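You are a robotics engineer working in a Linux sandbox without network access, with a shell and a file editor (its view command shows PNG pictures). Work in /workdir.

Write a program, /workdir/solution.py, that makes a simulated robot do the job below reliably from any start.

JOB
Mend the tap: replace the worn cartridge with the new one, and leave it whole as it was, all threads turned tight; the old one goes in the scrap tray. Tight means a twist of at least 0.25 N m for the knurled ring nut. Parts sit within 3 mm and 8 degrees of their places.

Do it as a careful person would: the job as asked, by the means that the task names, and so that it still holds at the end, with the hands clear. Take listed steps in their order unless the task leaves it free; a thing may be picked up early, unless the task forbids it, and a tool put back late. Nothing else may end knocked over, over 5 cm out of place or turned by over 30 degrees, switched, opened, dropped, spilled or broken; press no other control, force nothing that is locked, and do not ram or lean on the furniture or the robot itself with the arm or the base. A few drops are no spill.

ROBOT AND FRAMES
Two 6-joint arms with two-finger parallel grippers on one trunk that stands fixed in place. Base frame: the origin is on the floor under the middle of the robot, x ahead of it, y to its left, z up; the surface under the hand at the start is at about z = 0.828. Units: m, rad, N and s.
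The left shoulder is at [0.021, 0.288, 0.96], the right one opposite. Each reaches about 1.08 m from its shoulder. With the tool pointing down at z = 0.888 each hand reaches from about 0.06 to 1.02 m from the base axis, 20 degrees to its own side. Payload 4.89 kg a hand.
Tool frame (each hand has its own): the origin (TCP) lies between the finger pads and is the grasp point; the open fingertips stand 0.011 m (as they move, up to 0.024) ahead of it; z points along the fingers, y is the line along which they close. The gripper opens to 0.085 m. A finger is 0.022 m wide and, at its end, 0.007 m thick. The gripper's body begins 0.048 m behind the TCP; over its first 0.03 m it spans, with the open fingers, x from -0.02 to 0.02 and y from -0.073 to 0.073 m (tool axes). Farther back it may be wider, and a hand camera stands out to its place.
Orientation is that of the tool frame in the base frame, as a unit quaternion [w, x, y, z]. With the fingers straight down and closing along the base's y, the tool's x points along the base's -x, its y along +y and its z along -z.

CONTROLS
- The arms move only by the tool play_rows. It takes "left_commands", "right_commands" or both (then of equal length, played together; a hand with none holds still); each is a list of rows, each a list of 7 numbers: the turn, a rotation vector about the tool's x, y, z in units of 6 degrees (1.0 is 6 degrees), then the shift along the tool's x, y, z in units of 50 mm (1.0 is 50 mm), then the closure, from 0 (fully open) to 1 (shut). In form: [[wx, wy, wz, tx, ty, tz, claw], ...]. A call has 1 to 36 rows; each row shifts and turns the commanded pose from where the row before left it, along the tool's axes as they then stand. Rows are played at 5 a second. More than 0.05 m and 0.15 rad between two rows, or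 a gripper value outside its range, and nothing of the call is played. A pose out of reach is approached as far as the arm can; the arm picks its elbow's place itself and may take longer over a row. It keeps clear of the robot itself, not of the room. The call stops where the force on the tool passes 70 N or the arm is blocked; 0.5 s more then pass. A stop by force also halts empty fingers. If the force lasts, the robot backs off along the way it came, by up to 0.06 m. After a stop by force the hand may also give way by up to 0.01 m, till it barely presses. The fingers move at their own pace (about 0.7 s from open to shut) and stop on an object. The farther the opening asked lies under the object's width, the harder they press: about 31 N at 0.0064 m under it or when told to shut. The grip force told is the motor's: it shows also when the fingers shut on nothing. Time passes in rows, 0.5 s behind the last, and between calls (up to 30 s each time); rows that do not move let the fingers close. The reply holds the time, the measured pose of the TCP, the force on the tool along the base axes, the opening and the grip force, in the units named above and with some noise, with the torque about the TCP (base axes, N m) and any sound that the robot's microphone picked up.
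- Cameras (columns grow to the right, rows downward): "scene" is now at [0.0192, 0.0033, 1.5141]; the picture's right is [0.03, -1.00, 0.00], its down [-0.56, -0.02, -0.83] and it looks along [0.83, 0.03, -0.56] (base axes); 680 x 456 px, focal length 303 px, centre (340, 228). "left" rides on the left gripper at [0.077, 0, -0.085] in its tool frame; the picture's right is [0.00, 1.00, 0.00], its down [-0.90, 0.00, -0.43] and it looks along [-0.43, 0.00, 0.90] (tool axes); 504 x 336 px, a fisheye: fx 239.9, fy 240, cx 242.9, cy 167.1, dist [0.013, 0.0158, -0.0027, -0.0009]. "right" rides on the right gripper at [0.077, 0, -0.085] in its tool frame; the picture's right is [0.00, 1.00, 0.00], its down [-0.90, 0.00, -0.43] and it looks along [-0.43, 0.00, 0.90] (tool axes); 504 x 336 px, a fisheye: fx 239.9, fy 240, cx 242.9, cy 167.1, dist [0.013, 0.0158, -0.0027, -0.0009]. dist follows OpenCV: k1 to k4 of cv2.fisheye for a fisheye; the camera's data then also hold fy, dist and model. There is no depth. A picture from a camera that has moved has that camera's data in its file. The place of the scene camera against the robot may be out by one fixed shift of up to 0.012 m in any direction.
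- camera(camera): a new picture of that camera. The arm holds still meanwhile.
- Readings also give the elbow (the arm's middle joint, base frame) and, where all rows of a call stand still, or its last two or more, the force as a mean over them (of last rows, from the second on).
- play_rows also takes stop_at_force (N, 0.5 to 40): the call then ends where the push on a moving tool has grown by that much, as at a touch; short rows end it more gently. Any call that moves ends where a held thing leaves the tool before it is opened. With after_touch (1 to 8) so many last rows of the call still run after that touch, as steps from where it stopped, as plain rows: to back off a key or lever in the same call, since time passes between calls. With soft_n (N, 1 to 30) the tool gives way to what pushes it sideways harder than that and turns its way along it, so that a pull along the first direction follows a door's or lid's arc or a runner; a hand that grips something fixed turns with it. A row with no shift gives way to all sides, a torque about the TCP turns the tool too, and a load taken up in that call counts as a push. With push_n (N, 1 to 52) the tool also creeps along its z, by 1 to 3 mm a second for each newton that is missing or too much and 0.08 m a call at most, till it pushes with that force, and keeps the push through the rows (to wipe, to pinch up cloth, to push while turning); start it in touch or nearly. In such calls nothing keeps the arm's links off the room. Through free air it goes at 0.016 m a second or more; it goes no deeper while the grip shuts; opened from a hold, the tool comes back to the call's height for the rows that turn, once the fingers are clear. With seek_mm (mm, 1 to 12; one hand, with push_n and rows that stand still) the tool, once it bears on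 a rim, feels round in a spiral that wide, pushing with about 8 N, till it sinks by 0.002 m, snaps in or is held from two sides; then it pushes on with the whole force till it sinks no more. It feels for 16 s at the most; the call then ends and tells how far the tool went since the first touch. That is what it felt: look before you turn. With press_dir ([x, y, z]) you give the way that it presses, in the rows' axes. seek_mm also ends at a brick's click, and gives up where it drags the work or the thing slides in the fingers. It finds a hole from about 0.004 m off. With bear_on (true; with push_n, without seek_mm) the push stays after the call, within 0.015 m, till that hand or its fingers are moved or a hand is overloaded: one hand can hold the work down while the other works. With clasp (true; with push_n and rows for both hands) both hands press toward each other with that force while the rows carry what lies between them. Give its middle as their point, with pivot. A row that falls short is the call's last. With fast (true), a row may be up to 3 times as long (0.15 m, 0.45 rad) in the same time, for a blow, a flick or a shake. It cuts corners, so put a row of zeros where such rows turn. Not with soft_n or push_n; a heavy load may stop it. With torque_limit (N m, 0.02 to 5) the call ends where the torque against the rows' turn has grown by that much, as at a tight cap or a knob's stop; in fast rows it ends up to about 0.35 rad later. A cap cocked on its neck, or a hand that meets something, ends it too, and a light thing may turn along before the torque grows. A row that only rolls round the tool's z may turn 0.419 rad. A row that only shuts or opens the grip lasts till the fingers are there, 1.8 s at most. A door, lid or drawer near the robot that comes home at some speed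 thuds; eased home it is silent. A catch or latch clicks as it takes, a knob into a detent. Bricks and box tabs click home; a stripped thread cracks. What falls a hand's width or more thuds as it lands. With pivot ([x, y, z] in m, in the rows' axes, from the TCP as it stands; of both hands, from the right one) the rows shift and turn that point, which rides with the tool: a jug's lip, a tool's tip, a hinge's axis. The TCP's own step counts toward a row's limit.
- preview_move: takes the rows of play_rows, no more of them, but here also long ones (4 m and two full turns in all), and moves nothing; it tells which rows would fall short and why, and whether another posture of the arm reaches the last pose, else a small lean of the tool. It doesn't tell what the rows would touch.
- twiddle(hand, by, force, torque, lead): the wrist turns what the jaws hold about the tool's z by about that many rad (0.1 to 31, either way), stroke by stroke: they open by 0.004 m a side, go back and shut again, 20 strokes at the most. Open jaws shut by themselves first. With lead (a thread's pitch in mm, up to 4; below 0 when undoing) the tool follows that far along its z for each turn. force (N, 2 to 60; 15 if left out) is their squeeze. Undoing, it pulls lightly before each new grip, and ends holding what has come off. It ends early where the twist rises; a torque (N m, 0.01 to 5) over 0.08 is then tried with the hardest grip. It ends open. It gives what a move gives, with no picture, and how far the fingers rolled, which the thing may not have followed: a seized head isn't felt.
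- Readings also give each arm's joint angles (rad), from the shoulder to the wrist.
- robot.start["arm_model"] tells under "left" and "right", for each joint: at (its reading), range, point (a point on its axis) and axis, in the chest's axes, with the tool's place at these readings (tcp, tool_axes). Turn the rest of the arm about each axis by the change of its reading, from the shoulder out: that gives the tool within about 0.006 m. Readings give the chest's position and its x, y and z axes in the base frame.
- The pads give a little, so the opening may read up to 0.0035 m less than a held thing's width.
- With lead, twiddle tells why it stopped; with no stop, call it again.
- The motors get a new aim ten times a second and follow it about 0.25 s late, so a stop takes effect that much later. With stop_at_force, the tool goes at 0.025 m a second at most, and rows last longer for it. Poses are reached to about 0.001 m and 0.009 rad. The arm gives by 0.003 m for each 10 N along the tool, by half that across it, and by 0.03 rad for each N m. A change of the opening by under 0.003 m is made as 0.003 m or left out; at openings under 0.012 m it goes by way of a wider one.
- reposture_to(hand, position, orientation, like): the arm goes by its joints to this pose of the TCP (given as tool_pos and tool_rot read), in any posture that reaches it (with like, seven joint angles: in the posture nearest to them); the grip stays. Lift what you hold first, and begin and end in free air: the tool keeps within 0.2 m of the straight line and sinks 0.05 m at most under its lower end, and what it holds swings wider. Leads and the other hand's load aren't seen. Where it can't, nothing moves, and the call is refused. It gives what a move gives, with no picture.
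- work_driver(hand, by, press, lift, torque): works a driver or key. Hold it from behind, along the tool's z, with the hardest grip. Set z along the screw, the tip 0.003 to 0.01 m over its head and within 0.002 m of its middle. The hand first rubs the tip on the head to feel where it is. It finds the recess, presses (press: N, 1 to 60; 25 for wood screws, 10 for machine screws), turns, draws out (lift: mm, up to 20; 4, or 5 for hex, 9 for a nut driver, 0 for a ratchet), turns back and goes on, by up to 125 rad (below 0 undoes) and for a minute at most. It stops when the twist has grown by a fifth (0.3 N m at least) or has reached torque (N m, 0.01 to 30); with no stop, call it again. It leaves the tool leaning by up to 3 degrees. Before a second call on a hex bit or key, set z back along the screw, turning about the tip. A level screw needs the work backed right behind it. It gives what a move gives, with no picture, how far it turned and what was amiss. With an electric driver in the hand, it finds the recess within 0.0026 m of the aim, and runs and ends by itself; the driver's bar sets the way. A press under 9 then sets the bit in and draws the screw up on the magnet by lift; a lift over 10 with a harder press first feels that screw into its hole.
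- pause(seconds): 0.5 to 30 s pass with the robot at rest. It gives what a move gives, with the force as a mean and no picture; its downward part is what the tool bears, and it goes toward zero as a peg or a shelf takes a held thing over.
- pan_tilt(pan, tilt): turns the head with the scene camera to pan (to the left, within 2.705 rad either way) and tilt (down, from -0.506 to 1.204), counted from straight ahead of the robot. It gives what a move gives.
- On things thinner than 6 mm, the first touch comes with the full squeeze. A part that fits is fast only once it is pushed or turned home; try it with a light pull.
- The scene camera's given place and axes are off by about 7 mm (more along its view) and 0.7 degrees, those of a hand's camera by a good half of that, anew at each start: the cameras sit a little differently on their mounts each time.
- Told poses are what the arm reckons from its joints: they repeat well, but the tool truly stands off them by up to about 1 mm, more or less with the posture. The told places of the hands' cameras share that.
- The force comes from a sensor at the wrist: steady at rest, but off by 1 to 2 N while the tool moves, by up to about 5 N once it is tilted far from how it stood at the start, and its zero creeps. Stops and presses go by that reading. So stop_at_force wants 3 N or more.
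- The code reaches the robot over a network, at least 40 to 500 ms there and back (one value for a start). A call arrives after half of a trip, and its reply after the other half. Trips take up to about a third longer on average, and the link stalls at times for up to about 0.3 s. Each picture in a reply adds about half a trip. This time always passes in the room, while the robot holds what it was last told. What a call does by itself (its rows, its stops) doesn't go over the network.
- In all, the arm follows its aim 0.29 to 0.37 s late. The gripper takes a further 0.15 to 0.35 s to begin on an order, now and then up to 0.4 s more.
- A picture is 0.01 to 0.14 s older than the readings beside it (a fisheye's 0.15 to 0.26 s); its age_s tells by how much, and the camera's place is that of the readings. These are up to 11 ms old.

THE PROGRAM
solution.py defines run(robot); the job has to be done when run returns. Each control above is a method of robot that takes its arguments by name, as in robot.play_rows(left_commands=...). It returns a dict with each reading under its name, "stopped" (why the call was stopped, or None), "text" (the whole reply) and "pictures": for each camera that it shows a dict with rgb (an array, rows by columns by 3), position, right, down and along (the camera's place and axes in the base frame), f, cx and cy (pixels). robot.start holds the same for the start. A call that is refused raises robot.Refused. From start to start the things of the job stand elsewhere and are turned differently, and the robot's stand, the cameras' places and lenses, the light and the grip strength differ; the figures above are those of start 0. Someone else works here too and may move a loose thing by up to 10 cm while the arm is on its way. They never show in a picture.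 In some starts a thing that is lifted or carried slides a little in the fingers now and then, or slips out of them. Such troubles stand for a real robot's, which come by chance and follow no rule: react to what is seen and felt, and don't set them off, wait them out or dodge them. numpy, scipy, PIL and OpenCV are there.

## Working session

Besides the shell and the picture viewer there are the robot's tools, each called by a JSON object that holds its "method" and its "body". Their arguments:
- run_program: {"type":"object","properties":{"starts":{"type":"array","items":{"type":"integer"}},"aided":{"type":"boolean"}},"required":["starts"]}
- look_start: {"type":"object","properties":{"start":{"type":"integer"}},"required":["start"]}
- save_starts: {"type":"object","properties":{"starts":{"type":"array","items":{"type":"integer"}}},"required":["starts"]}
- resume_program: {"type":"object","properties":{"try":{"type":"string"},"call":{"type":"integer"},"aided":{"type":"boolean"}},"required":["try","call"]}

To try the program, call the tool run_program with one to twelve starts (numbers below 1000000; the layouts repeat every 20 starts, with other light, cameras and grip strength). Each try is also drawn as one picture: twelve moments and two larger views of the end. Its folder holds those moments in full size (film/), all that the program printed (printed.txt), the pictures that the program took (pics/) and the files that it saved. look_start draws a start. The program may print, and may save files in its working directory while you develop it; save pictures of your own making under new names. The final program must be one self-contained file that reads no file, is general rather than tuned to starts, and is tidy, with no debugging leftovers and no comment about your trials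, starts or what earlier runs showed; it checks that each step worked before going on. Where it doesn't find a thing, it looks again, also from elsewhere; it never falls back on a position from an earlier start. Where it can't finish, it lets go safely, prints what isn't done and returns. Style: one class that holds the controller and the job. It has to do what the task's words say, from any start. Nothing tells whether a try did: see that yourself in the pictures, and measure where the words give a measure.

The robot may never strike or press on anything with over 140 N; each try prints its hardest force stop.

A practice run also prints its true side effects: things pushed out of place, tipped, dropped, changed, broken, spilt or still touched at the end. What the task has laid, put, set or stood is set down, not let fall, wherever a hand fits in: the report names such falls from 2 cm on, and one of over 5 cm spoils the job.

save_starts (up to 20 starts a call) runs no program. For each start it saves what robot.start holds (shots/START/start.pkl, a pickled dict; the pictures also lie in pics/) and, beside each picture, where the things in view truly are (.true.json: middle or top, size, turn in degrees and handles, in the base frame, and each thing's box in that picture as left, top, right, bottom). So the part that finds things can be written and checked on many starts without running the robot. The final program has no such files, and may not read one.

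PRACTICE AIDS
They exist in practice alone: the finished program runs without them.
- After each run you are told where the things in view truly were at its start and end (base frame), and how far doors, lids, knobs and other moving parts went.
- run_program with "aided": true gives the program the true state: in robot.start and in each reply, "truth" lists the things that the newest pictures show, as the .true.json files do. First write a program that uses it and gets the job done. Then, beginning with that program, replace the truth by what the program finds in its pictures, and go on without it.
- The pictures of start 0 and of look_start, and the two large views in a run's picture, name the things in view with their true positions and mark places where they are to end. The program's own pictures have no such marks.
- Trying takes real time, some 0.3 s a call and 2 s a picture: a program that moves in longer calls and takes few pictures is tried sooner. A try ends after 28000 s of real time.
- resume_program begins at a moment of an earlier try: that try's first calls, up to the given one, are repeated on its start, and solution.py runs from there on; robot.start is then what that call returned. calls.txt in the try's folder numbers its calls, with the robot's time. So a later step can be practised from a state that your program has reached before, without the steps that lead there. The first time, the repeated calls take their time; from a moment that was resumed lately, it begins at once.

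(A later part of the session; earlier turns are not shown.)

```bash
cd /workdir; cat src/50_job.py | head -450
```

```text
# ---------------------------------------------------------------------------------------------- the job

BENCH = 0.828
TRAVEL = BENCH + 0.224      # a TCP height at which the hand and its load pass over the tap
OVERVIEW = BENCH + 0.31
WORKPLACE = pose((0.62, 0, BENCH))
FULL_OPENING = 0.085
SPARE = 0.016               # how much wider than a part the fingers open round it
STANDOFF = 0.08             # how far the hands keep back before and after one passes a part to the other
FLOORS = {"tap": 0.01, "parts tray": 0.004, "scrap tray": 0.004}
PASSING = {"parts tray": 0.09, "scrap tray": 0.047}     # how high over a tray's floor a load clears its rim and parts
ANY_TURN = tuple(step * TURN / 12 for step in (0, 1, -1, 2, -2, 3, -3, 4, -4, 5, -5, 6))
SQUARE_TURNS = tuple(step * TURN / 4 for step in (0, 1, -1, 2))

# Ways to pinch a part wherever it is: a point, the opening there, and the closing direction unless it is round there.
LEVER_PINCHES = [((0, 0, 0.007), 0.0415, (1, 0, 0)), ((-0.042, 0, 0.026), 0.0176, (0, 1, 0)),
                 ((-0.042, 0, 0.026), 0.006, (0, 0, 1)), ((-0.062, 0, 0.028), 0.006, (0, 0, 1)),
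                 ((0, 0, 0.016), 0.0415, (0, 1, 0))]
CARTRIDGE_PINCHES = [((0, 0, 0.02), 0.035, None), ((0, 0, 0.052), 0.0236, None), ((0, 0, 0.067), 0.009, None)]

# seat: the height of the part's foot over the tap's. rests: the most that it stays over its seat when put on right.
# width, grip: the opening that holds it upright, and the TCP's height over its foot then.
# keyed: the turns against it at which it can be gripped, where its yaw matters.
PARTS = {
    "lever": SimpleNamespace(seat=0.153, rests=0.007, width=0.0415, grip=0.025, keyed=(0, np.pi),
                             pinches=LEVER_PINCHES, tray="parts tray"),
    "dome": SimpleNamespace(seat=0.120, rests=0.008, width=0.056, grip=0.024, keyed=(),
                            pinches=[((0, 0, z), 0.056, None) for z in (0.011, 0.019)], tray="parts tray"),
    "nut": SimpleNamespace(seat=0.125, rests=0.0075, width=0.049, grip=0.0235, keyed=(),
                           pinches=[((0, 0, z), 0.049, None) for z in (0.005, 0.014)], tray="parts tray"),
    "new cartridge": SimpleNamespace(seat=0.100, rests=0.0025, width=0.012, grip=0.0775, keyed=SQUARE_TURNS,
                                     pinches=CARTRIDGE_PINCHES, tray="parts tray"),
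    "worn cartridge": SimpleNamespace(seat=0.100, rests=0.0025, width=0.023, grip=0.0655, keyed=(),
                                      pinches=CARTRIDGE_PINCHES, tray="scrap tray"),
}
THREAD_PITCH, THREAD_TURNS, STROKE = 0.0015, 3.1, 5.18
TIGHT = 0.42                # N m, with a margin over what the job asks for

# How far a fit may move a pose: shifts along and turns about x, y and z.
ON_BENCH = np.array([0.02, 0.02, 0, 0, 0, 0.2])
ROUGHLY = np.array([0.02, 0.02, 0.008, 0, 0, 0.2])
IN_FINGERS = np.array([0.00005, 0.0002, 0.001, 0.002, 0.002, 0.01])
MOUNT = np.array([0.004, 0.004, 0.004, 0.007, 0.007, 0.007])
SEEN, CLEAR = 0.3, 0.5      # the least match that counts as seeing a thing, and one that leaves no doubt


def require(plan, complaint):
    if plan is None:
        raise RuntimeError(complaint)
    return plan


class TapRepair:
    """Holds what is known about the hands and the things, and does the job. A failed check raises RuntimeError."""

    def __init__(self, robot):
        self.robot = robot
        self.readings = robot.start
        self.left, self.right = (
            SimpleNamespace(side=side, model=robot.start["arm_model"][side], opening=FULL_OPENING, mount=None,
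                            views=[], holds=None, grip=None, width=None, stance=None,
                            rest=tool_down((0.33, y, BENCH + 0.44)))
            for side, y in (("left", 0.66), ("right", -0.66)))
        self.places = {}                                            # poses of the things that stand by themselves
        self.stack = ["worn cartridge", "nut", "dome", "lever"]     # what is fitted to the tap
        self.strayed = set()                                        # parts that have to be looked for
        self.engaged = THREAD_TURNS * TURN                          # how far the nut is turned onto its thread
        self.tried = []                                             # tool poses at which lying parts were gripped
        self.sounds = []
        self.setbacks = 0

    def run(self):
        steps = [("find the tap and the trays", self.survey),
                 ("take off the lever", lambda: self.put_away(self.left, "lever")),
                 ("take off the dome", lambda: self.put_away(self.left, "dome")),
                 ("take off the ring nut", lambda: self.put_away(self.left, "nut")),
                 ("put the worn cartridge in the scrap tray", lambda: self.put_away(self.right, "worn cartridge")),
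                 ("put in the new cartridge", self.put_in_cartridge),
                 ("screw the ring nut tight", self.screw_on),
                 ("press on the dome", lambda: self.press_on("dome")),
                 ("press on the lever", lambda: self.press_on("lever")),
                 ("check the scrap tray", self.check_scrap)]
        while steps and self.attempt(*steps[0]):
            steps.pop(0)
        for hand in (self.left, self.right):
            self.withdraw(hand)
        print("Not done: " + "; ".join(text for text, _ in steps) if steps else "The tap is mended.")

    def attempt(self, text, step):
        """Do a step. Where one of its checks fails, free the hands and take it up again from how things then stand."""
        self.setbacks = 0
        while self.setbacks < 10:
            try:
                for hand in (self.left, self.right):
                    self.back_off(hand)
                    if hand.holds:
                        self.put_down(hand)
                step()
                return True
            except (RuntimeError, self.robot.Refused) as trouble:
                print(f"Trouble while trying to {text}: {trouble}")
                self.setbacks += 1
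        return False

    def withdraw(self, hand):
        """Take the hand clear of the work. What it still holds is first lowered onto what is under it."""
        try:
            if hand.holds:
                for _ in range(5):
                    if self.touch(hand, 0.07, 6):
                        break
                self.release(hand)
            self.back_off(hand)
            self.go(hand, self.raised(hand, self.tool(hand), hand.rest[2, 3] - 0.1))
            self.go(hand, hand.rest)
        except (RuntimeError, self.robot.Refused) as trouble:
            print(f"Trouble while trying to clear the {hand.side} hand: {trouble}")

    # ------------------------------------------------------------------------------------------ moving

    def tool(self, hand):
        w, x, y, z = self.readings[hand.side + "_tool_rot"]
        return pose(self.readings[hand.side + "_tool_pos"], Rotation.from_quat([x, y, z, w]).as_rotvec())

    def width(self, hand):
        return self.readings[hand.side + "_gripper_width"]

    def twist(self, hand):
        return self.readings[hand.side + "_ft_torque"][2]

    def chest(self):
        return pose(self.readings["chest position"], rotation_vector(np.transpose(self.readings["chest axes"])))

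    def joints(self, hand, target):
        """The joint angles that put the tool at the target, or None where the arm has no room for that."""
        joints, error = arm_joints(hand.model, inverse(self.chest()) @ target, hand.model["at"])
        joints[6] = wrap(joints[6])
        low, high = np.transpose(hand.model["range"])
        margin = np.array([0.05, 0.05, 0, 0.15, 0.05, 0.05, 0.04])
        free = np.all((joints >= low + margin) & (joints <= high - margin)) and np.sin(joints[5]) > 0.2
        return joints if free and error < 1e-3 else None

    def within_reach(self, hand, target):
        """The target, drawn toward the shoulder and turned off the wrist's stop as far as need be."""
        inward = unit((carry(self.chest(), np.array(hand.model["point"][0])) - target[:3, 3]) * [1, 1, 0])
        for pull in np.linspace(0, 0.7, 15) ** 2:
            for turn in (0, 0.3):
                if self.joints(hand, spun(shifted(target, pull * inward), turn)) is not None:
                    return spun(shifted(target, pull * inward), turn)
        raise RuntimeError(f"the {hand.side} hand cannot get near its aim")

    def over(self, hand, where, height, yaw=0.0, pitch=0.0):
        return self.within_reach(hand, tool_down((*where[:2, 3], height), yaw, pitch))

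    def raised(self, hand, target, height=TRAVEL):
        return self.within_reach(hand, shifted(target, max(height - target[2, 3], 0) * UP))

    def wrist_middle(self, hand):
        """The tool yaw over the tap at which the wrist is in the middle of its range."""
        tool = self.over(hand, self.places["tap"], TRAVEL)
        return yaw_of(tool) - self.joints(hand, tool)[6] * np.sign(hand.model["axis"][6][2])

    def play(self, hand, rows, **options):
        """Play rows of (turn, shift) at the hand's opening. Returns why they were stopped, if they were."""
        claw = 1 - hand.opening / FULL_OPENING
        rows = [[*map(float, row / np.repeat([np.radians(6), 0.05], 3)), float(claw)] for row in rows]
        for done in range(0, len(rows), 36):
            self.readings = self.robot.play_rows(**{hand.side + "_commands": rows[done:done + 36]}, **options)
            self.sounds.append(str(self.readings.get("heard")))
            if hand.holds and self.width(hand) < max(hand.width - 0.005, 0.002):
                self.note_slip(hand)
            if self.readings["stopped"]:
                break
        return self.readings["stopped"]

    def note_slip(self, hand):
        """The fingers have closed further: the part is gone, or they have caught it higher up.

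        Over the tap it may still hang in the socket, or the fingers may have caught the cartridge in its stead, so
        there the load is set back at once.
        """
        self.readings, name = self.robot.pause(seconds=2), hand.holds
        if self.width(hand) < 0.002:
            raise RuntimeError(f"the {self.let_go(hand)} slipped out of the fingers")
        hand.width = self.width(hand)
        hand.grip = inverse(self.tool(hand)) @ shifted(self.tool(hand) @ hand.grip, -0.015 * UP)
        if distance(self.tool(hand), self.places["tap"]) < 0.015:
            self.touch(hand, 0.06, 6)
            self.release(hand)
            if self.stack == ["worn cartridge"]:
                self.strayed.add("worn cartridge")
        raise RuntimeError(f"the {name} slid in the fingers")

    def wait(self, hand, rows=2, **options):
        return self.play(hand, np.zeros((rows, 6)), **options)

    def set_opening(self, hand, opening):
        hand.opening = min(opening, FULL_OPENING)
        self.wait(hand, 1)

    def move(self, hand, target, speed=0.2, **options):
        """Go straight to the target, turning the way that the wrist allows. Returns the reason of a stop."""
        start, chest = self.tool(hand), self.chest()
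        now, _ = arm_joints(hand.model, inverse(chest) @ start, self.readings[hand.side + "_joint angles"])
        then = self.joints(hand, target)
        way, turn = target[:3, 3] - start[:3, 3], rotation_vector(inverse(start) @ target)
        short = np.linalg.norm(way) < 0.08 and np.linalg.norm(turn) < 0.04
        if then is None and not short:
            raise RuntimeError(f"the {hand.side} hand cannot reach its aim")

        def turned(part):
            if short:
                return start @ pose(turn=part * turn)
            return chest @ arm_pose(hand.model, now + part * (then - now))[0]

        rate = 12 * max(angle_between(turned(part), turned(part + 1 / 12)) for part in np.arange(12) / 12)
        count = int(max(np.linalg.norm(way) / (speed / 5), rate / 0.145)) + 1
        rows, aim = [], start
        for part in np.arange(1, count + 1) / count:
            ahead = turned(part)
            ahead[:3, 3] = start[:3, 3] + part * way
            if np.linalg.norm(ahead[:3, 3] - aim[:3, 3]) < 0.12 * MM:   # the arm ignores shorter shifts
                ahead[:3, 3] = aim[:3, 3]
            step = inverse(aim) @ ahead
            rows.append(np.r_[rotation_vector(step), step[:3, 3]])
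            aim = ahead
        return self.play(hand, rows, **options)

    def go(self, hand, target, within=0.004, **options):
        """Move to the target through free air, and see that the tool got there."""
        options.setdefault("speed", 0.1 if hand.holds else 0.2)
        for _ in range(3):
            stopped = self.move(hand, target, **options)
            off = max(np.linalg.norm(target[:3, 3] - self.tool(hand)[:3, 3]),
                      0.08 * angle_between(target, self.tool(hand)))
            if off < within or (stopped and "stop_at_force" not in options):
                break
        if off > 0.005:
            raise RuntimeError(f"the {hand.side} hand fell short of its aim")

    def touch(self, hand, depth, force):
        """Lower the tool slowly by up to this depth. Tells whether it met this force on the way."""
        return bool(self.move(hand, shifted(self.tool(hand), -depth * UP), speed=0.012, stop_at_force=force))

    def travel(self, hand, target):
        """Go to the target over the top of everything, with the other hand out of the way."""
        other = self.right if hand is self.left else self.left
        if distance(self.tool(other), other.rest) > 0.02:
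            self.withdraw(other)
        start = self.tool(hand)
        if distance(start, target) > 0.025 or angle_between(start, target) > 0.3:
            climb, descent = self.low_way(hand, start, target), self.low_way(hand, target, start)
            if climb is not start:
                self.go(hand, climb)
            for waypoint in (climb, descent):
                if waypoint[2, 3] < TRAVEL - 0.004:
                    self.go(hand, self.raised(hand, waypoint))
            if descent is not target:
                self.go(hand, descent)
        self.go(hand, target)

    def low_way(self, hand, tool, other_end):
        """Where to change height for a tool pose: over it, or as near the tap as there is room.

        So a load on its way between a tray and the tap stays low, where it has not far to fall.
        """
        if hand.holds and self.floor_under(tool)[0] and distance(other_end, self.places["tap"]) < 0.03:
            points = np.vstack([hand_points(hand.width), carry(hand.grip, HULLS[hand.holds][::5])])
            step, obstacles = 0.01 * unit((other_end - tool)[:3, 3] * [1, 1, 0]), self.obstacles(hand.holds)
            while (distance(tool, other_end) > 0.08 and self.joints(hand, shifted(tool, step)) is not None
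                   and self.room(carry(tool, points) + step + 0.01 * UP, obstacles, 0.025) > 0.025):
                tool = shifted(tool, step)
        return tool

    def back_off(self, hand):
        """Free the hand of whatever it was doing: up from the work, with its load if that comes along."""
        if not hand.holds and hand.opening == 0:
            self.set_opening(hand, self.width(hand) + SPARE)
        rise = min(TRAVEL - 0.01 - self.tool(hand)[2, 3], 0.055)
        if rise > 0.005 and self.move(hand, shifted(self.tool(hand), rise * UP), stop_at_force=18) and hand.holds:
            self.release(hand)
            self.back_off(hand)

    # ------------------------------------------------------------------------------------------ looking

    def bodies(self, name):
        if name != "tap":
            return [(SHAPES[name], np.eye(4))]
        return [(SHAPES["tap"], np.eye(4)), (SHAPES["socket"], pose(0.12 * UP)),
                *[(SHAPES[part], pose(PARTS[part].seat * UP)) for part in self.stack]]

    def tap_bodies(self):
        return placed(make_group(self.bodies("tap"), self.places["tap"], 0))

    def seat(self, name):
        return self.places["tap"] @ pose(PARTS[name].seat * UP)

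    def place_of(self, name):
        risen = THREAD_PITCH * np.clip(THREAD_TURNS - self.engaged / TURN, 0, THREAD_TURNS) * (name == "nut")
        return shifted(self.seat(name), risen * UP) if name in self.stack else self.places[name]

    def standing(self, but):
        """The parts that are known to stand by themselves, but for one."""
        return [name for name in PARTS if name in self.places and name not in self.strayed and name != but]

    def floor_under(self, where, margin=0.0):
        """The tray or stand that is under a pose by this margin, if any, and the point under it on what is there."""
        for name in (name for name in FLOORS if name in self.places):
            local, base = carry(inverse(self.places[name]), where[:3, 3])[:2], SHAPES[name][0]
            if np.all((local > base.low[:2] + margin) & (local < base.high[:2] - margin)):
                return name, np.r_[where[:2, 3], BENCH + FLOORS[name]]
        return None, np.r_[where[:2, 3], BENCH]

    def look(self, hand):
        """A view from the hand's camera. How the hand holds its load is measured anew in it."""
        self.wait(hand)
        picture = self.robot.camera(camera=hand.side)["pictures"][hand.side]
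        view = make_view(picture, np.eye(4) if hand.mount is None else hand.mount,
                         [(gripper(self.width(hand)), self.tool(hand))])
        view.tool = self.tool(hand)
        if hand.holds:
            self.measure_grip(hand, view)
            view.blockers.append((SHAPES[hand.holds], self.tool(hand) @ hand.grip))
        return view

    def measure_grip(self, hand, view):
        """Fit the held part to the view; it may have sunk between the pads, and the lever may have swung there."""
        tool, shape = self.tool(hand), SHAPES[hand.holds]
        held, pinch, slides = tool @ hand.grip, tool @ pose((0, 0, 0.015)), np.outer(np.arange(-2, 10) * -0.0015, UP)
        trials = [(0.1, held)]
        for swing in (0, -0.1, 0.1) if hand.holds == "lever" else (0,):
            where = pinch @ pose(turn=(0, swing, 0)) @ inverse(pinch) @ held
            trials.append((0, shifted(where, slides[match(view, [(shape, where)], slides, 1.2).argmax()])))
        results = []
        for bonus, where in trials:
            freedom = np.kron(np.eye(2), tool[:3, :3])
            freedom[:3, 3:] = np.cross(tool[:3, :3].T, where[:3, 3] - pinch[:3, 3]).T
            group = make_group(self.bodies(hand.holds), where, 0)
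            group.freedom = freedom * IN_FINGERS
            if not PARTS[hand.holds].keyed:
                group.freedom[3:] -= np.outer(where[:3, 2], where[:3, 2] @ group.freedom[3:])
            fit([view], [group])
            results.append((match(view, placed(group))[0] + bonus, group.pose))
        score, where = max(results, key=first)
        if score > SEEN:
            hand.grip = inverse(tool) @ where

    def measure(self, view, name, freedom=ON_BENCH, radius=0.012):
        """Fit a thing to the view where it is thought to be, or else near by. Tells whether it is there."""
        keyed = name not in PARTS or bool(PARTS[name].keyed)
        bodies, freedom = self.bodies(name), freedom * [1, 1, 1, 1, 1, keyed]
        score, where = search(view, bodies, self.places[name], 0.1 * keyed, radius, freedom)
        if score < CLEAR:
            further, there = search(view, bodies, self.places[name], 0.6 * keyed, 0.11, freedom)
            if further > score + 0.1 and all(distance(there, self.places[part]) > 0.03 for part in self.standing(name)):
                score, where = further, there
        if name == "new cartridge" and score > 0.7 * SEEN:
            where = self.turn_to_lug(view, where)
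            score = match(view, [(SHAPES[name], where)])[0]
        if score > SEEN:
            self.places[name] = where
        return score > SEEN

    def turn_to_lug(self, view, where):
        """The cartridge's pose turned to where its red lug shows, or turned well on where none shows."""
        shape = SHAPES["new cartridge"]
        turns = [where @ upright((0, 0, 0), angle) for angle in np.arange(90) * TURN / 90]
        spots = np.array([carry(turned, shape[-1].cloud) for turned in turns])
        red = read(feature_map(view, "red", 0.7), project(view, spots)).mean(1)
        if red.max() < 0.2:
            return turns[35]
        group = make_group([(shape, np.eye(4))], turns[red.argmax()], ON_BENCH)
        fit([view], [group])
        return group.pose

    def spot(self, view, name, around, radius):
        """Search a view for the tap, a tray or the new cartridge. Tells whether it is there."""
        height = BENCH + FLOORS["parts tray"] * (name in PARTS)
        span = np.pi if name == "tap" else np.pi / 2 * (name in FLOORS)
        score, where = search(view, self.bodies(name), pose((*around[:2, 3], height)), span, radius, ROUGHLY)
        if score > 0.85 * SEEN:
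            self.places[name] = shifted(where, (height - where[2, 3]) * UP)
        return score > 0.85 * SEEN

    def scan(self, hand, name):
        """Look for a thing that stands, from above where it was last known and then from further and further off."""
        around = self.places.get(name, WORKPLACE)
        for shift in sorted(grid(0.6, 0.2), key=np.linalg.norm):
            middle = shifted(around, shift)
            if abs(middle[0, 3] - WORKPLACE[0, 3]) < 0.25 and abs(middle[1, 3]) < 0.6:
                self.travel(hand, self.over(hand, middle, OVERVIEW + 0.04, 0.5 * self.setbacks))
                if self.spot(self.look(hand), name, middle, 0.15):
                    return
        raise RuntimeError(f"the {name} is not to be seen")

    def leads(self, hand, name):
        """Points to look for a strayed part at: under its last place, where the bench has changed, and on the tap."""
        last, top = pose(middle_of(name, self.places[name])), middle_of(name, self.seat(name))
        yield top if distance(last, pose(top)) < 0.025 else self.floor_under(last)[1] + 0.015 * UP
        known = [carry(self.seat(part), HULLS[part]) for part in PARTS]
        spots = self.places["tap"][:3, 3] + lattice((-0.3, -0.5, 0.02), (0.3, 0.5, 0.02), 0.008)
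        for earlier in hand.views:
            self.set_opening(hand, FULL_OPENING)
            self.travel(hand, earlier.tool)
            view = self.look(hand)
            there = [carry(self.places[part], HULLS[part]) for part in self.standing(name)]
            amounts = read(changes(view, earlier, known + there), project(view, spots)[None])[0] * in_sight(view, spots)
            for _ in range(3):
                point = spots[amounts.argmax()]
                if amounts.max() > 0.15:
                    yield point
                amounts[np.linalg.norm(spots - point, axis=1) < 0.05] = 0
        yield top

    def find(self, hand, name):
        """Find a part that has fallen or been moved, and note how it stands or lies."""
        self.note_strayed(name)
        least = SEEN if any(piece.paint for piece in SHAPES[name]) else 1.3 * SEEN    # edges alone mislead more
        tried, best, where = [], least, None
        for point in self.leads(hand, name):
            if all(np.linalg.norm(point - other) > 0.02 for other in tried):
                tried.append(point)
                best, where = max((best, where), self.inspect(hand, name, point), key=first)
            if best > least + 0.1:
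                break
        self.setbacks += 2 * (where is None)    # a whole search in vain counts threefold
        floor = self.floor_under(require(where, f"the {name} is not to be seen"))[1]
        level = tilt_of(where) < 0.1 and abs(where[2, 3] - floor[2]) < 0.005
        self.places[name] = upright(floor, yaw_of(where)) if level else where
        self.strayed.discard(name)

    def inspect(self, hand, name, point):
        """Look at a point from three sides. Returns the best match of the part near it, and its pose."""
        self.set_opening(hand, FULL_OPENING)
        views, obstacles = [], self.obstacles(name)
        for side in (-2.1, 0, 2.1):
            tools = [tool_down(point, side + turn + 0.5 * self.setbacks, 0.3) @ pose((0, 0, -back))
                     for back in (0.1, 0.14, 0.2) for turn in ANY_TURN[:3]]
            tool = self.choose(hand, tools, FULL_OPENING, obstacles, 0.025)
            if tool is not None:
                self.travel(hand, self.raised(hand, tool))
                self.move(hand, tool, stop_at_force=6)
                views.append(self.look(hand))
                views[-1].blockers += self.tap_bodies()
                views[-1].blockers += [(SHAPES[part], self.places[part]) for part in self.standing(name)]
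        if len(views) < 2:
            return 0, None
        on_tap, results = point[2] > BENCH + 0.09, [(0, pose(point))]
        radius, height = (0.018, 0.054) if on_tap else (0.042, 0.018)
```

```bash
cd /workdir; sed -n 450,944p src/50_job.py | head -260
```

```text
        radius, height = (0.018, 0.054) if on_tap else (0.042, 0.018)
        shifts = lattice((-radius, -radius, 0), (radius, radius, height), 0.006)
        for _ in range(1 if on_tap else 3):
            floor = self.seat(name)[:3, 3] if on_tap else self.floor_under(pose(point))[1]
            found = locate(views, SHAPES[name], postures(name, floor, on_tap), shifts)
            results += [(score * self.likelihood(name, where), where) for score, where in found]
            point = carry(max(found, key=first)[1], 0.015 * UP)     # search again all round the part's round body
            if distance(pose(point), pose(floor)) < 0.02 and max(results, key=first)[0] > CLEAR:
                break
        return max(results, key=first)

    def likelihood(self, name, where):
        """0 where the part would be sunk into something or stand on its stem, under 1 where it would stand on air."""
        points = carry(where, HULLS[name])
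        lowest = points[points[:, 2].argmin()]
        on_tap = distance(where, self.places["tap"]) < 0.02
        gap = (where - self.seat(name))[2, 3] if on_tap else lowest[2] - self.floor_under(pose(lowest))[1][2] + 0.002
        shared = sum(piece.contains(carry(inverse(self.places[part]), points)).mean()
                     for part in self.standing(name) for piece in SHAPES[part])
        if gap < -0.004 or shared > 0.15 or ("cartridge" in name and tilt_of(where) > 2.1):
            return 0
        return 0.8 if gap > 0.006 and tilt_of(where) < 0.7 and not on_tap else 1

    def approach(self, hand, name, hover, **options):
        """Go to hover() and measure the thing from there, until it is seen where it was expected."""
        for _ in range(6):
            if name not in self.places:
                self.scan(hand, name)
            expected = self.places[name]
            self.travel(hand, hover())
            view = self.look(hand)
            if self.measure(view, name, **options):
                if distance(expected, self.places[name]) < 0.008 and angle_between(expected, self.places[name]) < 0.25:
                    return view
            elif name in PARTS:
                break
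            else:
                self.scan(hand, name)
        if name in PARTS:
            self.strayed.add(name)
        raise RuntimeError(f"the {name} is not where it was")

    def calibrate(self, hand, tray):
        """Find how the hand's camera sits on its mount, from views of the tap and a tray from all sides."""
        def view_of(name, height):
            return self.approach(hand, name, lambda: self.over(hand, self.places[name], height),
                                 freedom=ROUGHLY, radius=0.05)

        views = [view_of("tap", OVERVIEW)]
        middle = self.wrist_middle(hand)
        for yaw, pitch in [(middle - 2.4, 0), (middle - 0.8, 0), (0, 0.45), (middle + 0.8, 0), (middle + 2.4, 0)]:
            self.travel(hand, self.over(hand, self.places["tap"], TRAVEL + 0.015, yaw, pitch))
            views.append(self.look(hand))
        views.append(view_of(tray, TRAVEL + 0.04))
        groups = [make_group(self.bodies(name), shifted(self.places[name], (BENCH - self.places[name][2, 3]) * UP),
                             ON_BENCH) for name in ("tap", tray)]
        for _ in range(2):
            fit(views, groups, MOUNT, reaches=(12, 10, 8, 6, 4, 3, 2, 2, 1.5))
        self.places["tap"], self.places[tray] = (group.pose for group in groups)
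        if min(match(view, self.tap_bodies())[0] for view in views[:-1]) < SEEN:
            raise RuntimeError("the views of the tap do not agree")
        hand.mount, hand.views = inverse(views[0].told) @ views[0].pose, [views[-1], *views[:-1]]

    def survey(self):
        scene = make_view(self.robot.camera(camera="scene")["pictures"]["scene"], np.eye(4))
        for name in FLOORS:
            self.spot(scene, name, WORKPLACE, 0.42)
        self.calibrate(self.right, "scrap tray")
        self.calibrate(self.left, "parts tray")
        if not self.spot(self.left.views[0], "new cartridge", self.places["parts tray"], 0.17):
            self.scan(self.left, "new cartridge")

    # ------------------------------------------------------------------------------------------ picking and placing

    def obstacles(self, but):
        things = [name for name in FLOORS if name in self.places] + self.standing(but)
        return cKDTree(np.vstack([carry(self.places[name] @ within, part.samples[::3, 0])
                                  for name in things for shape, within in self.bodies(name) for part in shape]))

    @staticmethod
    def room(points, obstacles, enough):
        """How near the obstacles come to the points and to their way down; inf if that leaves enough room."""
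        return obstacles.query(way_down(points), distance_upper_bound=enough)[0].min()

    def choose(self, hand, tools, opening, obstacles=None, enough=0.01):
        """The first of these tool poses that is in reach and has enough room, else the one with the most, or None."""
        points, most, best = hand_points(opening), 0.0015, None
        for tool in tools:
            room = 1 if obstacles is None else self.room(carry(tool, points), obstacles, enough)
            if (room > most and carry(tool, points)[:, 2].min() > self.floor_under(tool)[1][2] + 0.002
                    and all(self.joints(hand, shifted(tool, rise * UP)) is not None for rise in (0, 0.04))):
                most, best = room, tool
                if room > enough:
                    break
        return best

    def berth(self, hand, name, grip, width, stance):
        """The tool pose, if any, at which a part held like this is set down in its tray, far from the other parts."""
        tray, rated = PARTS[name].tray, []
        others = cKDTree(np.vstack([[9, 9], *[carry(self.places[part], HULLS[part])[:, :2]
                                              for part in self.standing(name)]]))
        for turn in ANY_TURN:
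            where = grounded(name, upright((0, 0, 0), turn) @ stance, FLOORS[tray] * UP)
            own = carry(where, HULLS[name][::5])
            lowest = carry(where @ inverse(grip), hand_points(width))[:, 2].min()
            where = shifted(where, np.clip(FLOORS[tray] + 0.003 - lowest, 0, 0.008) * UP)
            free = np.maximum(SHAPES[tray][0].high - own.max(0) - 0.02, 0) * [1, 1, 0]
            for shift in lattice(-free, free - [0, 0.02, 0], 0.02) if tray == "parts tray" else np.zeros((1, 3)):
                room = min(others.query(carry(self.places[tray], own + shift)[:, :2])[0].min(), 0.12)
                tool = self.places[tray] @ shifted(where, shift) @ inverse(grip)
                awkward = (angle_between(self.places[tray] @ where, self.places["tap"]) if name == "lever"
                           else angle_between(tool, self.tool(hand)))
                leans_from_robot = tool[0, 2] > 0.7 * np.linalg.norm(tool[:2, 2]) - 0.1
                if room > 0.012 and leans_from_robot:
                    rated.append((room - 0.01 * awkward, tool))
        tools = [tool for _, tool in sorted(rated, key=first, reverse=True)]
        return self.choose(hand, tools, width + SPARE, self.obstacles(name))

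    def upright_grip(self, hand, name):
        """The tool pose, if any, at which to grip a part that stands so that it can be fitted in that grip."""
        part, where = PARTS[name], self.place_of(name)
        turns = part.keyed or np.add(ANY_TURN, 0.9 * self.setbacks)
        if name == "worn cartridge":
            outward = np.arctan2(*(where[:2, 3] - hand.model["point"][0][:2])[::-1])
            neck = carry(where, 0.046 * UP)
            tools = [tool_down(neck, outward + turn, 0.25) @ pose((0, 0, 0.046 - part.grip)) for turn in turns]
        else:
            heading = 0 if part.keyed else -yaw_of(where)
            tools = [where @ tool_down((part.grip + rise) * UP, heading + turn)
                     for rise in (0, 0.005) for turn in turns]
        if part.keyed:
            tools = [tool for tool in tools if self.joints(hand, self.seat(name) @ inverse(where) @ tool) is not None]
        return self.choose(hand, tools, part.width + SPARE, None if name in self.stack else self.obstacles(name), 0.004)

    def any_grip(self, hand, name):
        """How to grip a part that lies or is hemmed in: the tool's pose, the part's pose in it, and the opening.

        Tight grips and those tried before come last. Where it can be had, the grip is one from which the part can go
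        on to the other hand or straight to its tray.
        """
        where, plans, obstacles, fallback = self.places[name], [], self.obstacles(name), None
        rounds = ([unit(np.cross(where[:3, 2], UP))] if 0.7 < tilt_of(where) < 2.2
                  else [upright((0, 0, 0), turn + 0.9 * self.setbacks)[:3, 0] for turn in ANY_TURN])
        rounds = [unit(closing - where[:3, 2] * (closing @ where[:3, 2])) for closing in rounds]
        for rank, (point, width, across) in enumerate(PARTS[name].pinches):
            closings = [way for way in (rounds if across is None else [where[:3, :3] @ across]) if abs(way[2]) < 0.72]
            for closing, side, lean, aside, depth in product(closings, (1, -1), np.arange(-3, 4) * 0.26,
                                                             (0, -0.006, 0.006), (0.008, 0.004)):
                tool = (tool_across(carry(where, np.array(point)), side * closing) @ pose(turn=(0, lean, 0))
                        @ pose((0, 0, depth - finger_reach(width))))
                if tool[2, 2] < -0.7:
                    aim = tool @ pose((0, aside, 0))
                    tight = 1 - min(self.room(carry(aim, hand_points(width + SPARE)), obstacles, 0.006) / 0.006, 1)
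                    tried = sum(distance(aim, old) < 0.01 and abs(aim[:3, 1] @ old[:3, 1]) > 0.95 for old in self.tried)
                    awkward = 0.5 * rank + 100 * abs(aside) - 300 * depth + np.arccos(-tool[2, 2] * 0.999)
                    plans.append((awkward + 8 * tight + 3 * tried, aim, inverse(tool) @ where, width))
        for _, tool, grip, width in sorted(plans, key=first):
            swept = carry(inverse(where), way_down(carry(tool, hand_points(width + SPARE))))
            if (not any(piece.contains(swept).any() for piece in SHAPES[name])
                    and self.choose(hand, [tool], width + SPARE, obstacles) is not None):
                fallback = fallback or (tool, grip, width)
                if (self.berth(hand, name, grip, width, where) is not None if name == "worn cartridge"
                        else self.meeting(name, grip, width) or self.can_right(name, grip, width)):
                    return tool, grip, width
        return require(fallback, f"the {name} cannot be gripped where it is")

    def can_right(self, name, grip, width):
        """Whether the left hand can itself set a part down upright that it holds like this."""
        return grip[2, 2] < -0.7 and self.berth(self.left, name, grip, width, np.eye(4)) is not None

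    def meeting(self, name, grip, width):
        """Where the left tool, with a part at this pose in it, can present the part's top to the right tool.

        The right tool takes it leaning, so that it can reach across to the parts tray. Returns the left tool's pose
        and the part's pose in the right tool, or None.
        """
        part, plans = PARTS[name], []
        giver = cKDTree(np.vstack([hand_points(width), hand_points(width + SPARE)]))
        taker = np.vstack([hand_points(part.width), hand_points(part.width + SPARE)])
        place = pose(self.places["parts tray"][:3, 3] + [0, -0.08, 0.35])
        for turn in part.keyed or np.arctan2(grip[1, 1], grip[1, 0]) + np.array([0, np.pi]):
            within = tool_down((part.grip - 0.009) * UP, turn, -0.4) @ pose((0, 0, -0.012))
            room = giver.query(carry(grip @ within, taker), distance_upper_bound=0.012)[0].min()
            across = unit((grip @ within)[:3, 2] - UP)
            sideways = pose(turn=unit(np.cross(across, [0, 1, 0])) * np.arccos(across[1]))
            for yaw, roll in product((0, 0.4, -0.4, 0.8, -0.8), ANY_TURN) if room > 0.007 else ():
                left = spun(place, yaw) @ pose(turn=(0, roll, 0)) @ sideways
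                right = left @ grip @ within
                if max(left[2, 2], right[2, 2]) < 0.1:
                    cost = left[2, 2] + right[2, 2] + 0.3 * abs(yaw) - 60 * min(room, 0.012)
                    plans.append((cost, left, right, within))
        for _, left, right, within in sorted(plans, key=first):
            if all(self.joints(hand, spun(tool @ pose((0, 0, -back), (0, 0, play)), play)) is not None
                   for back, play in product((STANDOFF, 0), (-0.06, 0.06))
                   for hand, tool in ((self.right, right), (self.left, left))):
                return left, inverse(within)
        return None

    def shut(self, hand, name, width):
        self.set_opening(hand, 0)
        if abs(self.width(hand) - width) > 0.005 or self.width(hand) < 0.002:
            raise RuntimeError(f"the fingers did not shut on the {name}")

    def close_on(self, hand, name, tool, width):
        """Lower the open fingers round the part and shut them on it."""
        self.go(hand, shifted(tool, min(self.tool(hand)[2, 3] - tool[2, 3] - 0.012, 0.05) * UP))
        self.go(hand, tool, 0.8 * MM, stop_at_force=8)
        self.shut(hand, name, width)

    def stand_up(self, name):
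        """Set the part that the left hand holds askew down upright, as a rule by way of the right hand."""
        giver, taker, back = self.left, self.right, pose((0, 0, -STANDOFF))
        self.look(giver)
        plan = self.meeting(name, giver.grip, giver.width)
        if plan is None and self.can_right(name, giver.grip, giver.width):
            giver.stance = np.eye(4)
            self.go(giver, self.raised(giver, self.tool(giver), self.tool(giver)[2, 3] + 0.06))
            return self.put_down(giver)
        tool, grip = require(plan, f"the {name} cannot be passed on like this")
        self.set_opening(taker, PARTS[name].width + SPARE)
        self.travel(giver, tool)
        self.look(giver)
        tool = self.tool(giver) @ giver.grip @ inverse(grip)
        try:
            self.go(taker, tool @ back)
            self.go(taker, tool, 1.2 * MM, stop_at_force=8)
            self.shut(taker, name, PARTS[name].width)
            taker.holds, taker.width, taker.grip, taker.stance = name, self.width(taker), grip, np.eye(4)
        finally:
            empty, full = (giver, taker) if taker.holds else (taker, giver)
            empty.holds = None
            self.set_opening(empty, max(empty.opening, self.width(empty) + SPARE * (empty.opening == 0)))
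            for hand in (empty, full):
                self.move(hand, self.tool(hand) @ back, speed=0.05)
        self.put_down(taker)

    def hover_over(self, hand, tool):
        return self.raised(hand, tool, min(tool[2, 3] + 0.075, TRAVEL))

    def recover(self, hand, name):
        """Find a part if it has strayed. If it lies or is hemmed in, set it down in its tray, and tell so."""
        if name in self.strayed:
            self.find(hand, name)
        if name in self.stack or (tilt_of(self.places[name]) < 0.7 and self.upright_grip(hand, name) is not None):
            return False
        self.strayed.add(name)
        tool, grip, width = self.any_grip(hand, name)
        self.tried.append(tool)
        self.set_opening(hand, width + SPARE)
        self.travel(hand, self.hover_over(hand, tool))
        self.close_on(hand, name, tool, width)
        self.lift(hand, name, grip, self.places[name])
        if name == "worn cartridge":
            self.put_down(hand)
        else:
            self.stand_up(name)
        return True

    def pick_up(self, hand, name):
        """Get a part that stands into the hand, from the tap or wherever it is."""
```

```bash
cd /workdir; sed -n 710,944p src/50_job.py
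```

```text
        def target():
            return require(self.upright_grip(hand, name), f"the {name} cannot be gripped where it stands")

        self.set_opening(hand, PARTS[name].width + SPARE)
        self.approach(hand, "tap" if name in self.stack else name, lambda: self.hover_over(hand, target()))
        tool = target()
        if name not in self.stack:
            self.strayed.add(name)
        self.close_on(hand, name, tool, PARTS[name].width)
        if name == "nut" and name in self.stack:
            self.unscrew(hand)
        self.lift(hand, name, inverse(self.tool(hand)) @ self.place_of(name), np.eye(4))

    def lift(self, hand, name, grip, stance):
        """Lift the part that the fingers have shut on, at this pose in them. It is to be set down in this stance."""
        start, fitted = self.tool(hand), name in self.stack
        hand.holds, hand.width, hand.grip, hand.stance = name, self.width(hand), grip, stance
        self.note_strayed(name)
        if self.move(hand, shifted(start, 0.012 * UP), speed=0.015, stop_at_force=8 if name == "nut" else 20):
            self.release(hand)
            if fitted or distance(start, self.places["tap"]) < 0.01:
                self.note_fitted(name)
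            raise RuntimeError(f"the {name} does not come free")
        for rise in np.linspace(0.012, np.clip(TRAVEL - 0.012 - start[2, 3], 0.012, 0.06), 3)[1:]:
            self.go(hand, shifted(start, rise * UP), stop_at_force=10)

    def let_go(self, hand):
        """Note that the hand holds its part no more, and where the part then was."""
        name, hand.holds = hand.holds, None
        self.places[name] = self.tool(hand) @ hand.grip
        return name

    def release(self, hand):
        self.let_go(hand)
        self.set_opening(hand, self.width(hand) + SPARE)

    def note_strayed(self, name):
        self.places[name] = self.place_of(name)
        self.stack = [part for part in self.stack if part != name]
        self.strayed.add(name)

    def note_fitted(self, name):
        self.places.pop(name, None)
        self.strayed.discard(name)
        self.stack.append(name)

    def put_down(self, hand):
        """Set the held part down in its tray, and see that it stands there if it is meant to."""
        name, tray = hand.holds, PARTS[hand.holds].tray

        def target():
            return require(self.berth(hand, name, hand.grip, hand.width, hand.stance), f"the {name} has no room")

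        def hover():
            tool = target()
            if tool[2, 2] > -0.95:      # from a leaning hand the tray is badly seen
                return self.over(hand, tool, BENCH + 0.19, yaw_of(tool))
            return self.raised(hand, tool, tool[2, 3] + PASSING[tray])

        view = self.approach(hand, tray, hover)
        for part in self.standing(name):
            if (PARTS[part].tray == tray and in_sight(view, carry(self.places[part], HULLS[part])).all()
                    and match(view, [(SHAPES[part], self.places[part])], grid(0.003, 0.001)).max() < 0.7 * SEEN):
                self.measure(view, part)
        tool = target()
        self.travel(hand, self.raised(hand, tool, tool[2, 3] + PASSING[tray]))
        self.go(hand, shifted(tool, 0.025 * UP), speed=0.06)
        if not any(self.touch(hand, self.tool(hand)[2, 3] - tool[2, 3] + 0.018, 3.5)
                   and self.tool(hand)[2, 3] < tool[2, 3] + 0.014 for _ in range(3)):
            raise RuntimeError(f"the {name} did not touch down in its tray")
        self.release(hand)
        self.go(hand, self.tool(hand) @ pose((0, 0, -0.04)), speed=0.05)
        self.go(hand, shifted(self.tool(hand), 0.03 * UP))
        if tilt_of(hand.stance) == 0:
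            self.places[name] = upright(self.floor_under(self.places[name])[1], yaw_of(self.places[name]))
            if not self.measure(self.look(hand), name):
                raise RuntimeError(f"the {name} does not stand where it was set down")
            self.strayed.discard(name)
        elif name == "worn cartridge":
            self.find(hand, name)

    # ------------------------------------------------------------------------------------------ taking apart

    def in_tray(self, name):
        if name not in self.standing(None):
            return False
        middle = pose(middle_of(name, self.places[name]))
        return self.floor_under(middle, 0.012)[0] == PARTS[name].tray and middle[2, 3] < BENCH + 0.045

    def put_away(self, hand, name):
        """Set a part down in its tray, from the tap or from wherever it has got to."""
        if (self.setbacks < 6 or not self.in_tray(name)) and not self.recover(hand, name):
            self.pick_up(hand, name)
            self.put_down(hand)
        if not self.in_tray(name):
            raise RuntimeError(f"the {name} is not in its tray")

    def regrip_nut(self, hand, yaw):
        """Open the fingers, turn them to this yaw round the nut, and shut them on it again."""
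        self.set_opening(hand, PARTS["nut"].width + SPARE)
        tool = tool_down(carry(self.place_of("nut"), (PARTS["nut"].grip - 0.0015) * UP), yaw)
        self.go(hand, tool, 0.8 * MM)
        self.set_opening(hand, 0)
        if abs(self.width(hand) - PARTS["nut"].width) > 0.004:
            raise RuntimeError("the fingers did not shut on the nut")
        return tool

    def unscrew(self, hand):
        """Turn the nut back stroke by stroke, following its thread, until it is free."""
        middle = self.wrist_middle(hand)
        if self.engaged <= 0:   # a nut that has caught on the thread's start comes free once it is turned in a little
            self.move(hand, spun(self.regrip_nut(hand, middle), -1.5), torque_limit=0.3)
            self.engaged = 1.5
        while self.engaged > -0.15 * TURN:
            tool = self.regrip_nut(hand, middle - STROKE / 2)
            if self.move(hand, shifted(spun(tool, STROKE), THREAD_PITCH * STROKE / TURN * UP), torque_limit=0.7):
                raise RuntimeError("the nut binds")
            self.engaged -= STROKE
        self.regrip_nut(hand, middle)

    def check_scrap(self):
        """See that the worn cartridge is still in the scrap tray, and put it back if it is not."""
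        hand, name = self.right, "worn cartridge"
        view = self.approach(hand, "scrap tray", lambda: self.over(hand, self.places["scrap tray"], BENCH + 0.17))
        if name in self.strayed or not self.measure(view, name):
            self.find(hand, name)
        if not self.in_tray(name):
            self.put_away(hand, name)

    # ------------------------------------------------------------------------------------------ building up

    def gap(self, hand):
        """How far the held part is over its seat. It may have sunk in the fingers, but it cannot have risen."""
        tool, name = self.tool(hand), hand.holds
        return min((tool @ hand.grip)[2, 3], tool[2, 3] - PARTS[name].grip) - self.seat(name)[2, 3]

    def offer(self, hand, name):
        """Fetch a part and lower it onto the tap until it rests on or just over its seat."""
        def target():
            turns = [0] if PARTS[name].keyed else ANY_TURN
            return require(self.choose(hand, [spun(self.seat(name), turn) @ inverse(hand.grip) for turn in turns], 0),
                           f"the {name} cannot be brought to its seat in this grip")

        def lower():
            if not self.touch(hand, max(self.gap(hand), 0) + 0.009, 6):
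                raise RuntimeError(f"the {name} meets nothing at its seat")
            return self.gap(hand) < PARTS[name].rests

        self.recover(hand, name)
        self.pick_up(hand, name)
        self.approach(hand, "tap", lambda: self.raised(hand, target()))
        entry = 0.04 if name == "new cartridge" else 0.178 - PARTS[name].seat
        self.go(hand, shifted(target(), entry * UP), 0.8 * MM)
        if lower() or lower():
            return
        self.look(hand)
        if lower():
            return
        self.wait(hand, 8, push_n=8, seek_mm=4)
        if lower():
            return
        for wiggle in (0.1, -0.2) if PARTS[name].keyed else ():
            self.move(hand, spun(self.tool(hand), wiggle), push_n=5, torque_limit=0.2)
            if lower():
                return
        raise RuntimeError(f"the {name} does not go onto its seat")

    def confirm(self, hand, name):
        """Lift the open hand, and see that the part sits at its seat."""
        self.back_off(hand)
        self.stack = [part for part in self.stack if part != name]
        view = self.look(hand)
        view.blockers.append((SHAPES[name], self.seat(name)))
        self.measure(view, "tap")
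        view.blockers[-1:] = self.tap_bodies()
        shifts = np.outer(np.arange(-2, 12) * MM, UP)
        where = shifted(self.seat(name), shifts[match(view, [(SHAPES[name], self.seat(name))], shifts).argmax()])
        group = make_group(self.bodies(name), where, [0.0001, 0.0001, 0.004, 0, 0, 0.1])
        fit([view], [group])
        self.places[name] = group.pose
        if match(view, placed(group))[0] < 0.7 * SEEN or group.pose[2, 3] > self.seat(name)[2, 3] + 0.003:
            self.strayed.add(name)
            raise RuntimeError(f"the {name} is not at its seat")
        self.note_fitted(name)

    def put_in_cartridge(self):
        self.offer(self.left, "new cartridge")
        self.release(self.left)
        self.confirm(self.left, "new cartridge")

    def press_on(self, name):
        """Put the dome or the lever on, and press on its top with the fingertips until it snaps home."""
        hand, opening = self.left, 0.55 * PARTS[name].width
        self.sounds.clear()
        self.offer(hand, name)
        self.release(hand)
        above = carry(self.seat(name), (HULLS[name][:, 2].max() + finger_reach(opening) + 0.014) * UP)
        self.go(hand, tool_down(above, yaw_of(self.tool(hand))), 1.2 * MM)
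        self.set_opening(hand, opening)
        for force in (26, 40):
            self.touch(hand, 0.045, force)
            if any("snap" in sound for sound in self.sounds):
                return self.confirm(hand, name)
        raise RuntimeError(f"the {name} did not snap home")

    def screw_on(self):
        """Put the nut on, run it down its thread, and turn it in small steps until it is tight."""
        hand = self.left
        self.offer(hand, "nut")
        self.release(hand)
        self.note_fitted("nut")
        middle, self.engaged = self.wrist_middle(hand), 0
        for _ in range(7):
            tool = self.regrip_nut(hand, middle + STROKE / 2)
            wrist = self.readings[hand.side + "_joint angles"][6]
            stopped = self.move(hand, spun(tool, -STROKE), push_n=3, torque_limit=0.15)
            self.engaged += abs(self.readings[hand.side + "_joint angles"][6] - wrist)
            if stopped and self.engaged > (THREAD_TURNS - 0.6) * TURN:
                break
        else:
            raise RuntimeError("the nut does not run down its thread")
        self.set_opening(hand, PARTS["nut"].width + SPARE)
        zero, twists = self.twist(hand), [0, 0]
        self.regrip_nut(hand, middle + STROKE / 2)
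        while np.mean(twists[-3:]) < TIGHT:
            if len(twists) > 80:
                raise RuntimeError("the nut does not get tight")
            self.move(hand, spun(self.tool(hand), -0.035))
            twists.append(self.twist(hand) - zero)
        self.confirm(hand, "nut")
        print(f"The ring nut is tight at {np.mean(twists[-3:]):.2f} N m.")


def run(robot):
    TapRepair(robot).run()
```

```bash
cd /workdir; ls runs/048_start2019; tail -45 runs/048_start2019/calls.txt | cut -c1-260; cat runs/048_start2019/printed.txt | tail -20
```

```text
calls.txt
film
film.png
pics
printed.txt
solution.py
381 817.4 s play_rows
382 817.7 s camera
383 847.5 s play_rows
384 849.0 s play_rows
385 853.1 s play_rows
386 854.6 s play_rows
387 855.8 s play_rows
388 856.1 s camera
389 857.4 s play_rows
390 860.2 s play_rows
391 862.5 s play_rows
392 864.4 s play_rows
393 866.4 s play_rows
394 868.1 s play_rows
395 870.0 s play_rows
396 872.3 s play_rows
397 874.3 s play_rows
398 875.6 s play_rows
399 875.8 s camera
400 877.5 s play_rows
401 879.7 s play_rows
402 881.2 s play_rows
403 882.5 s play_rows
404 882.8 s camera
405 884.4 s play_rows
406 903.5 s play_rows
407 904.8 s play_rows
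408 906.5 s play_rows
409 907.8 s play_rows
410 909.4 s play_rows
411 913.2 s play_rows
412 914.5 s play_rows
413 915.7 s play_rows
414 915.9 s camera
415 918.2 s play_rows
416 922.4 s play_rows
417 926.5 s play_rows
418 927.9 s play_rows
419 929.2 s play_rows
420 929.4 s camera
421 930.7 s play_rows
422 931.8 s play_rows
423 934.4 s play_rows
424 936.1 s play_rows
425 940.3 s play_rows
Trouble while trying to take off the ring nut: the nut slid in the fingers
Trouble while trying to take off the ring nut: the nut does not come free
The ring nut is tight at 0.43 N m.
Trouble while trying to press on the lever: the lever slipped out of the fingers
The tap is mended.
```

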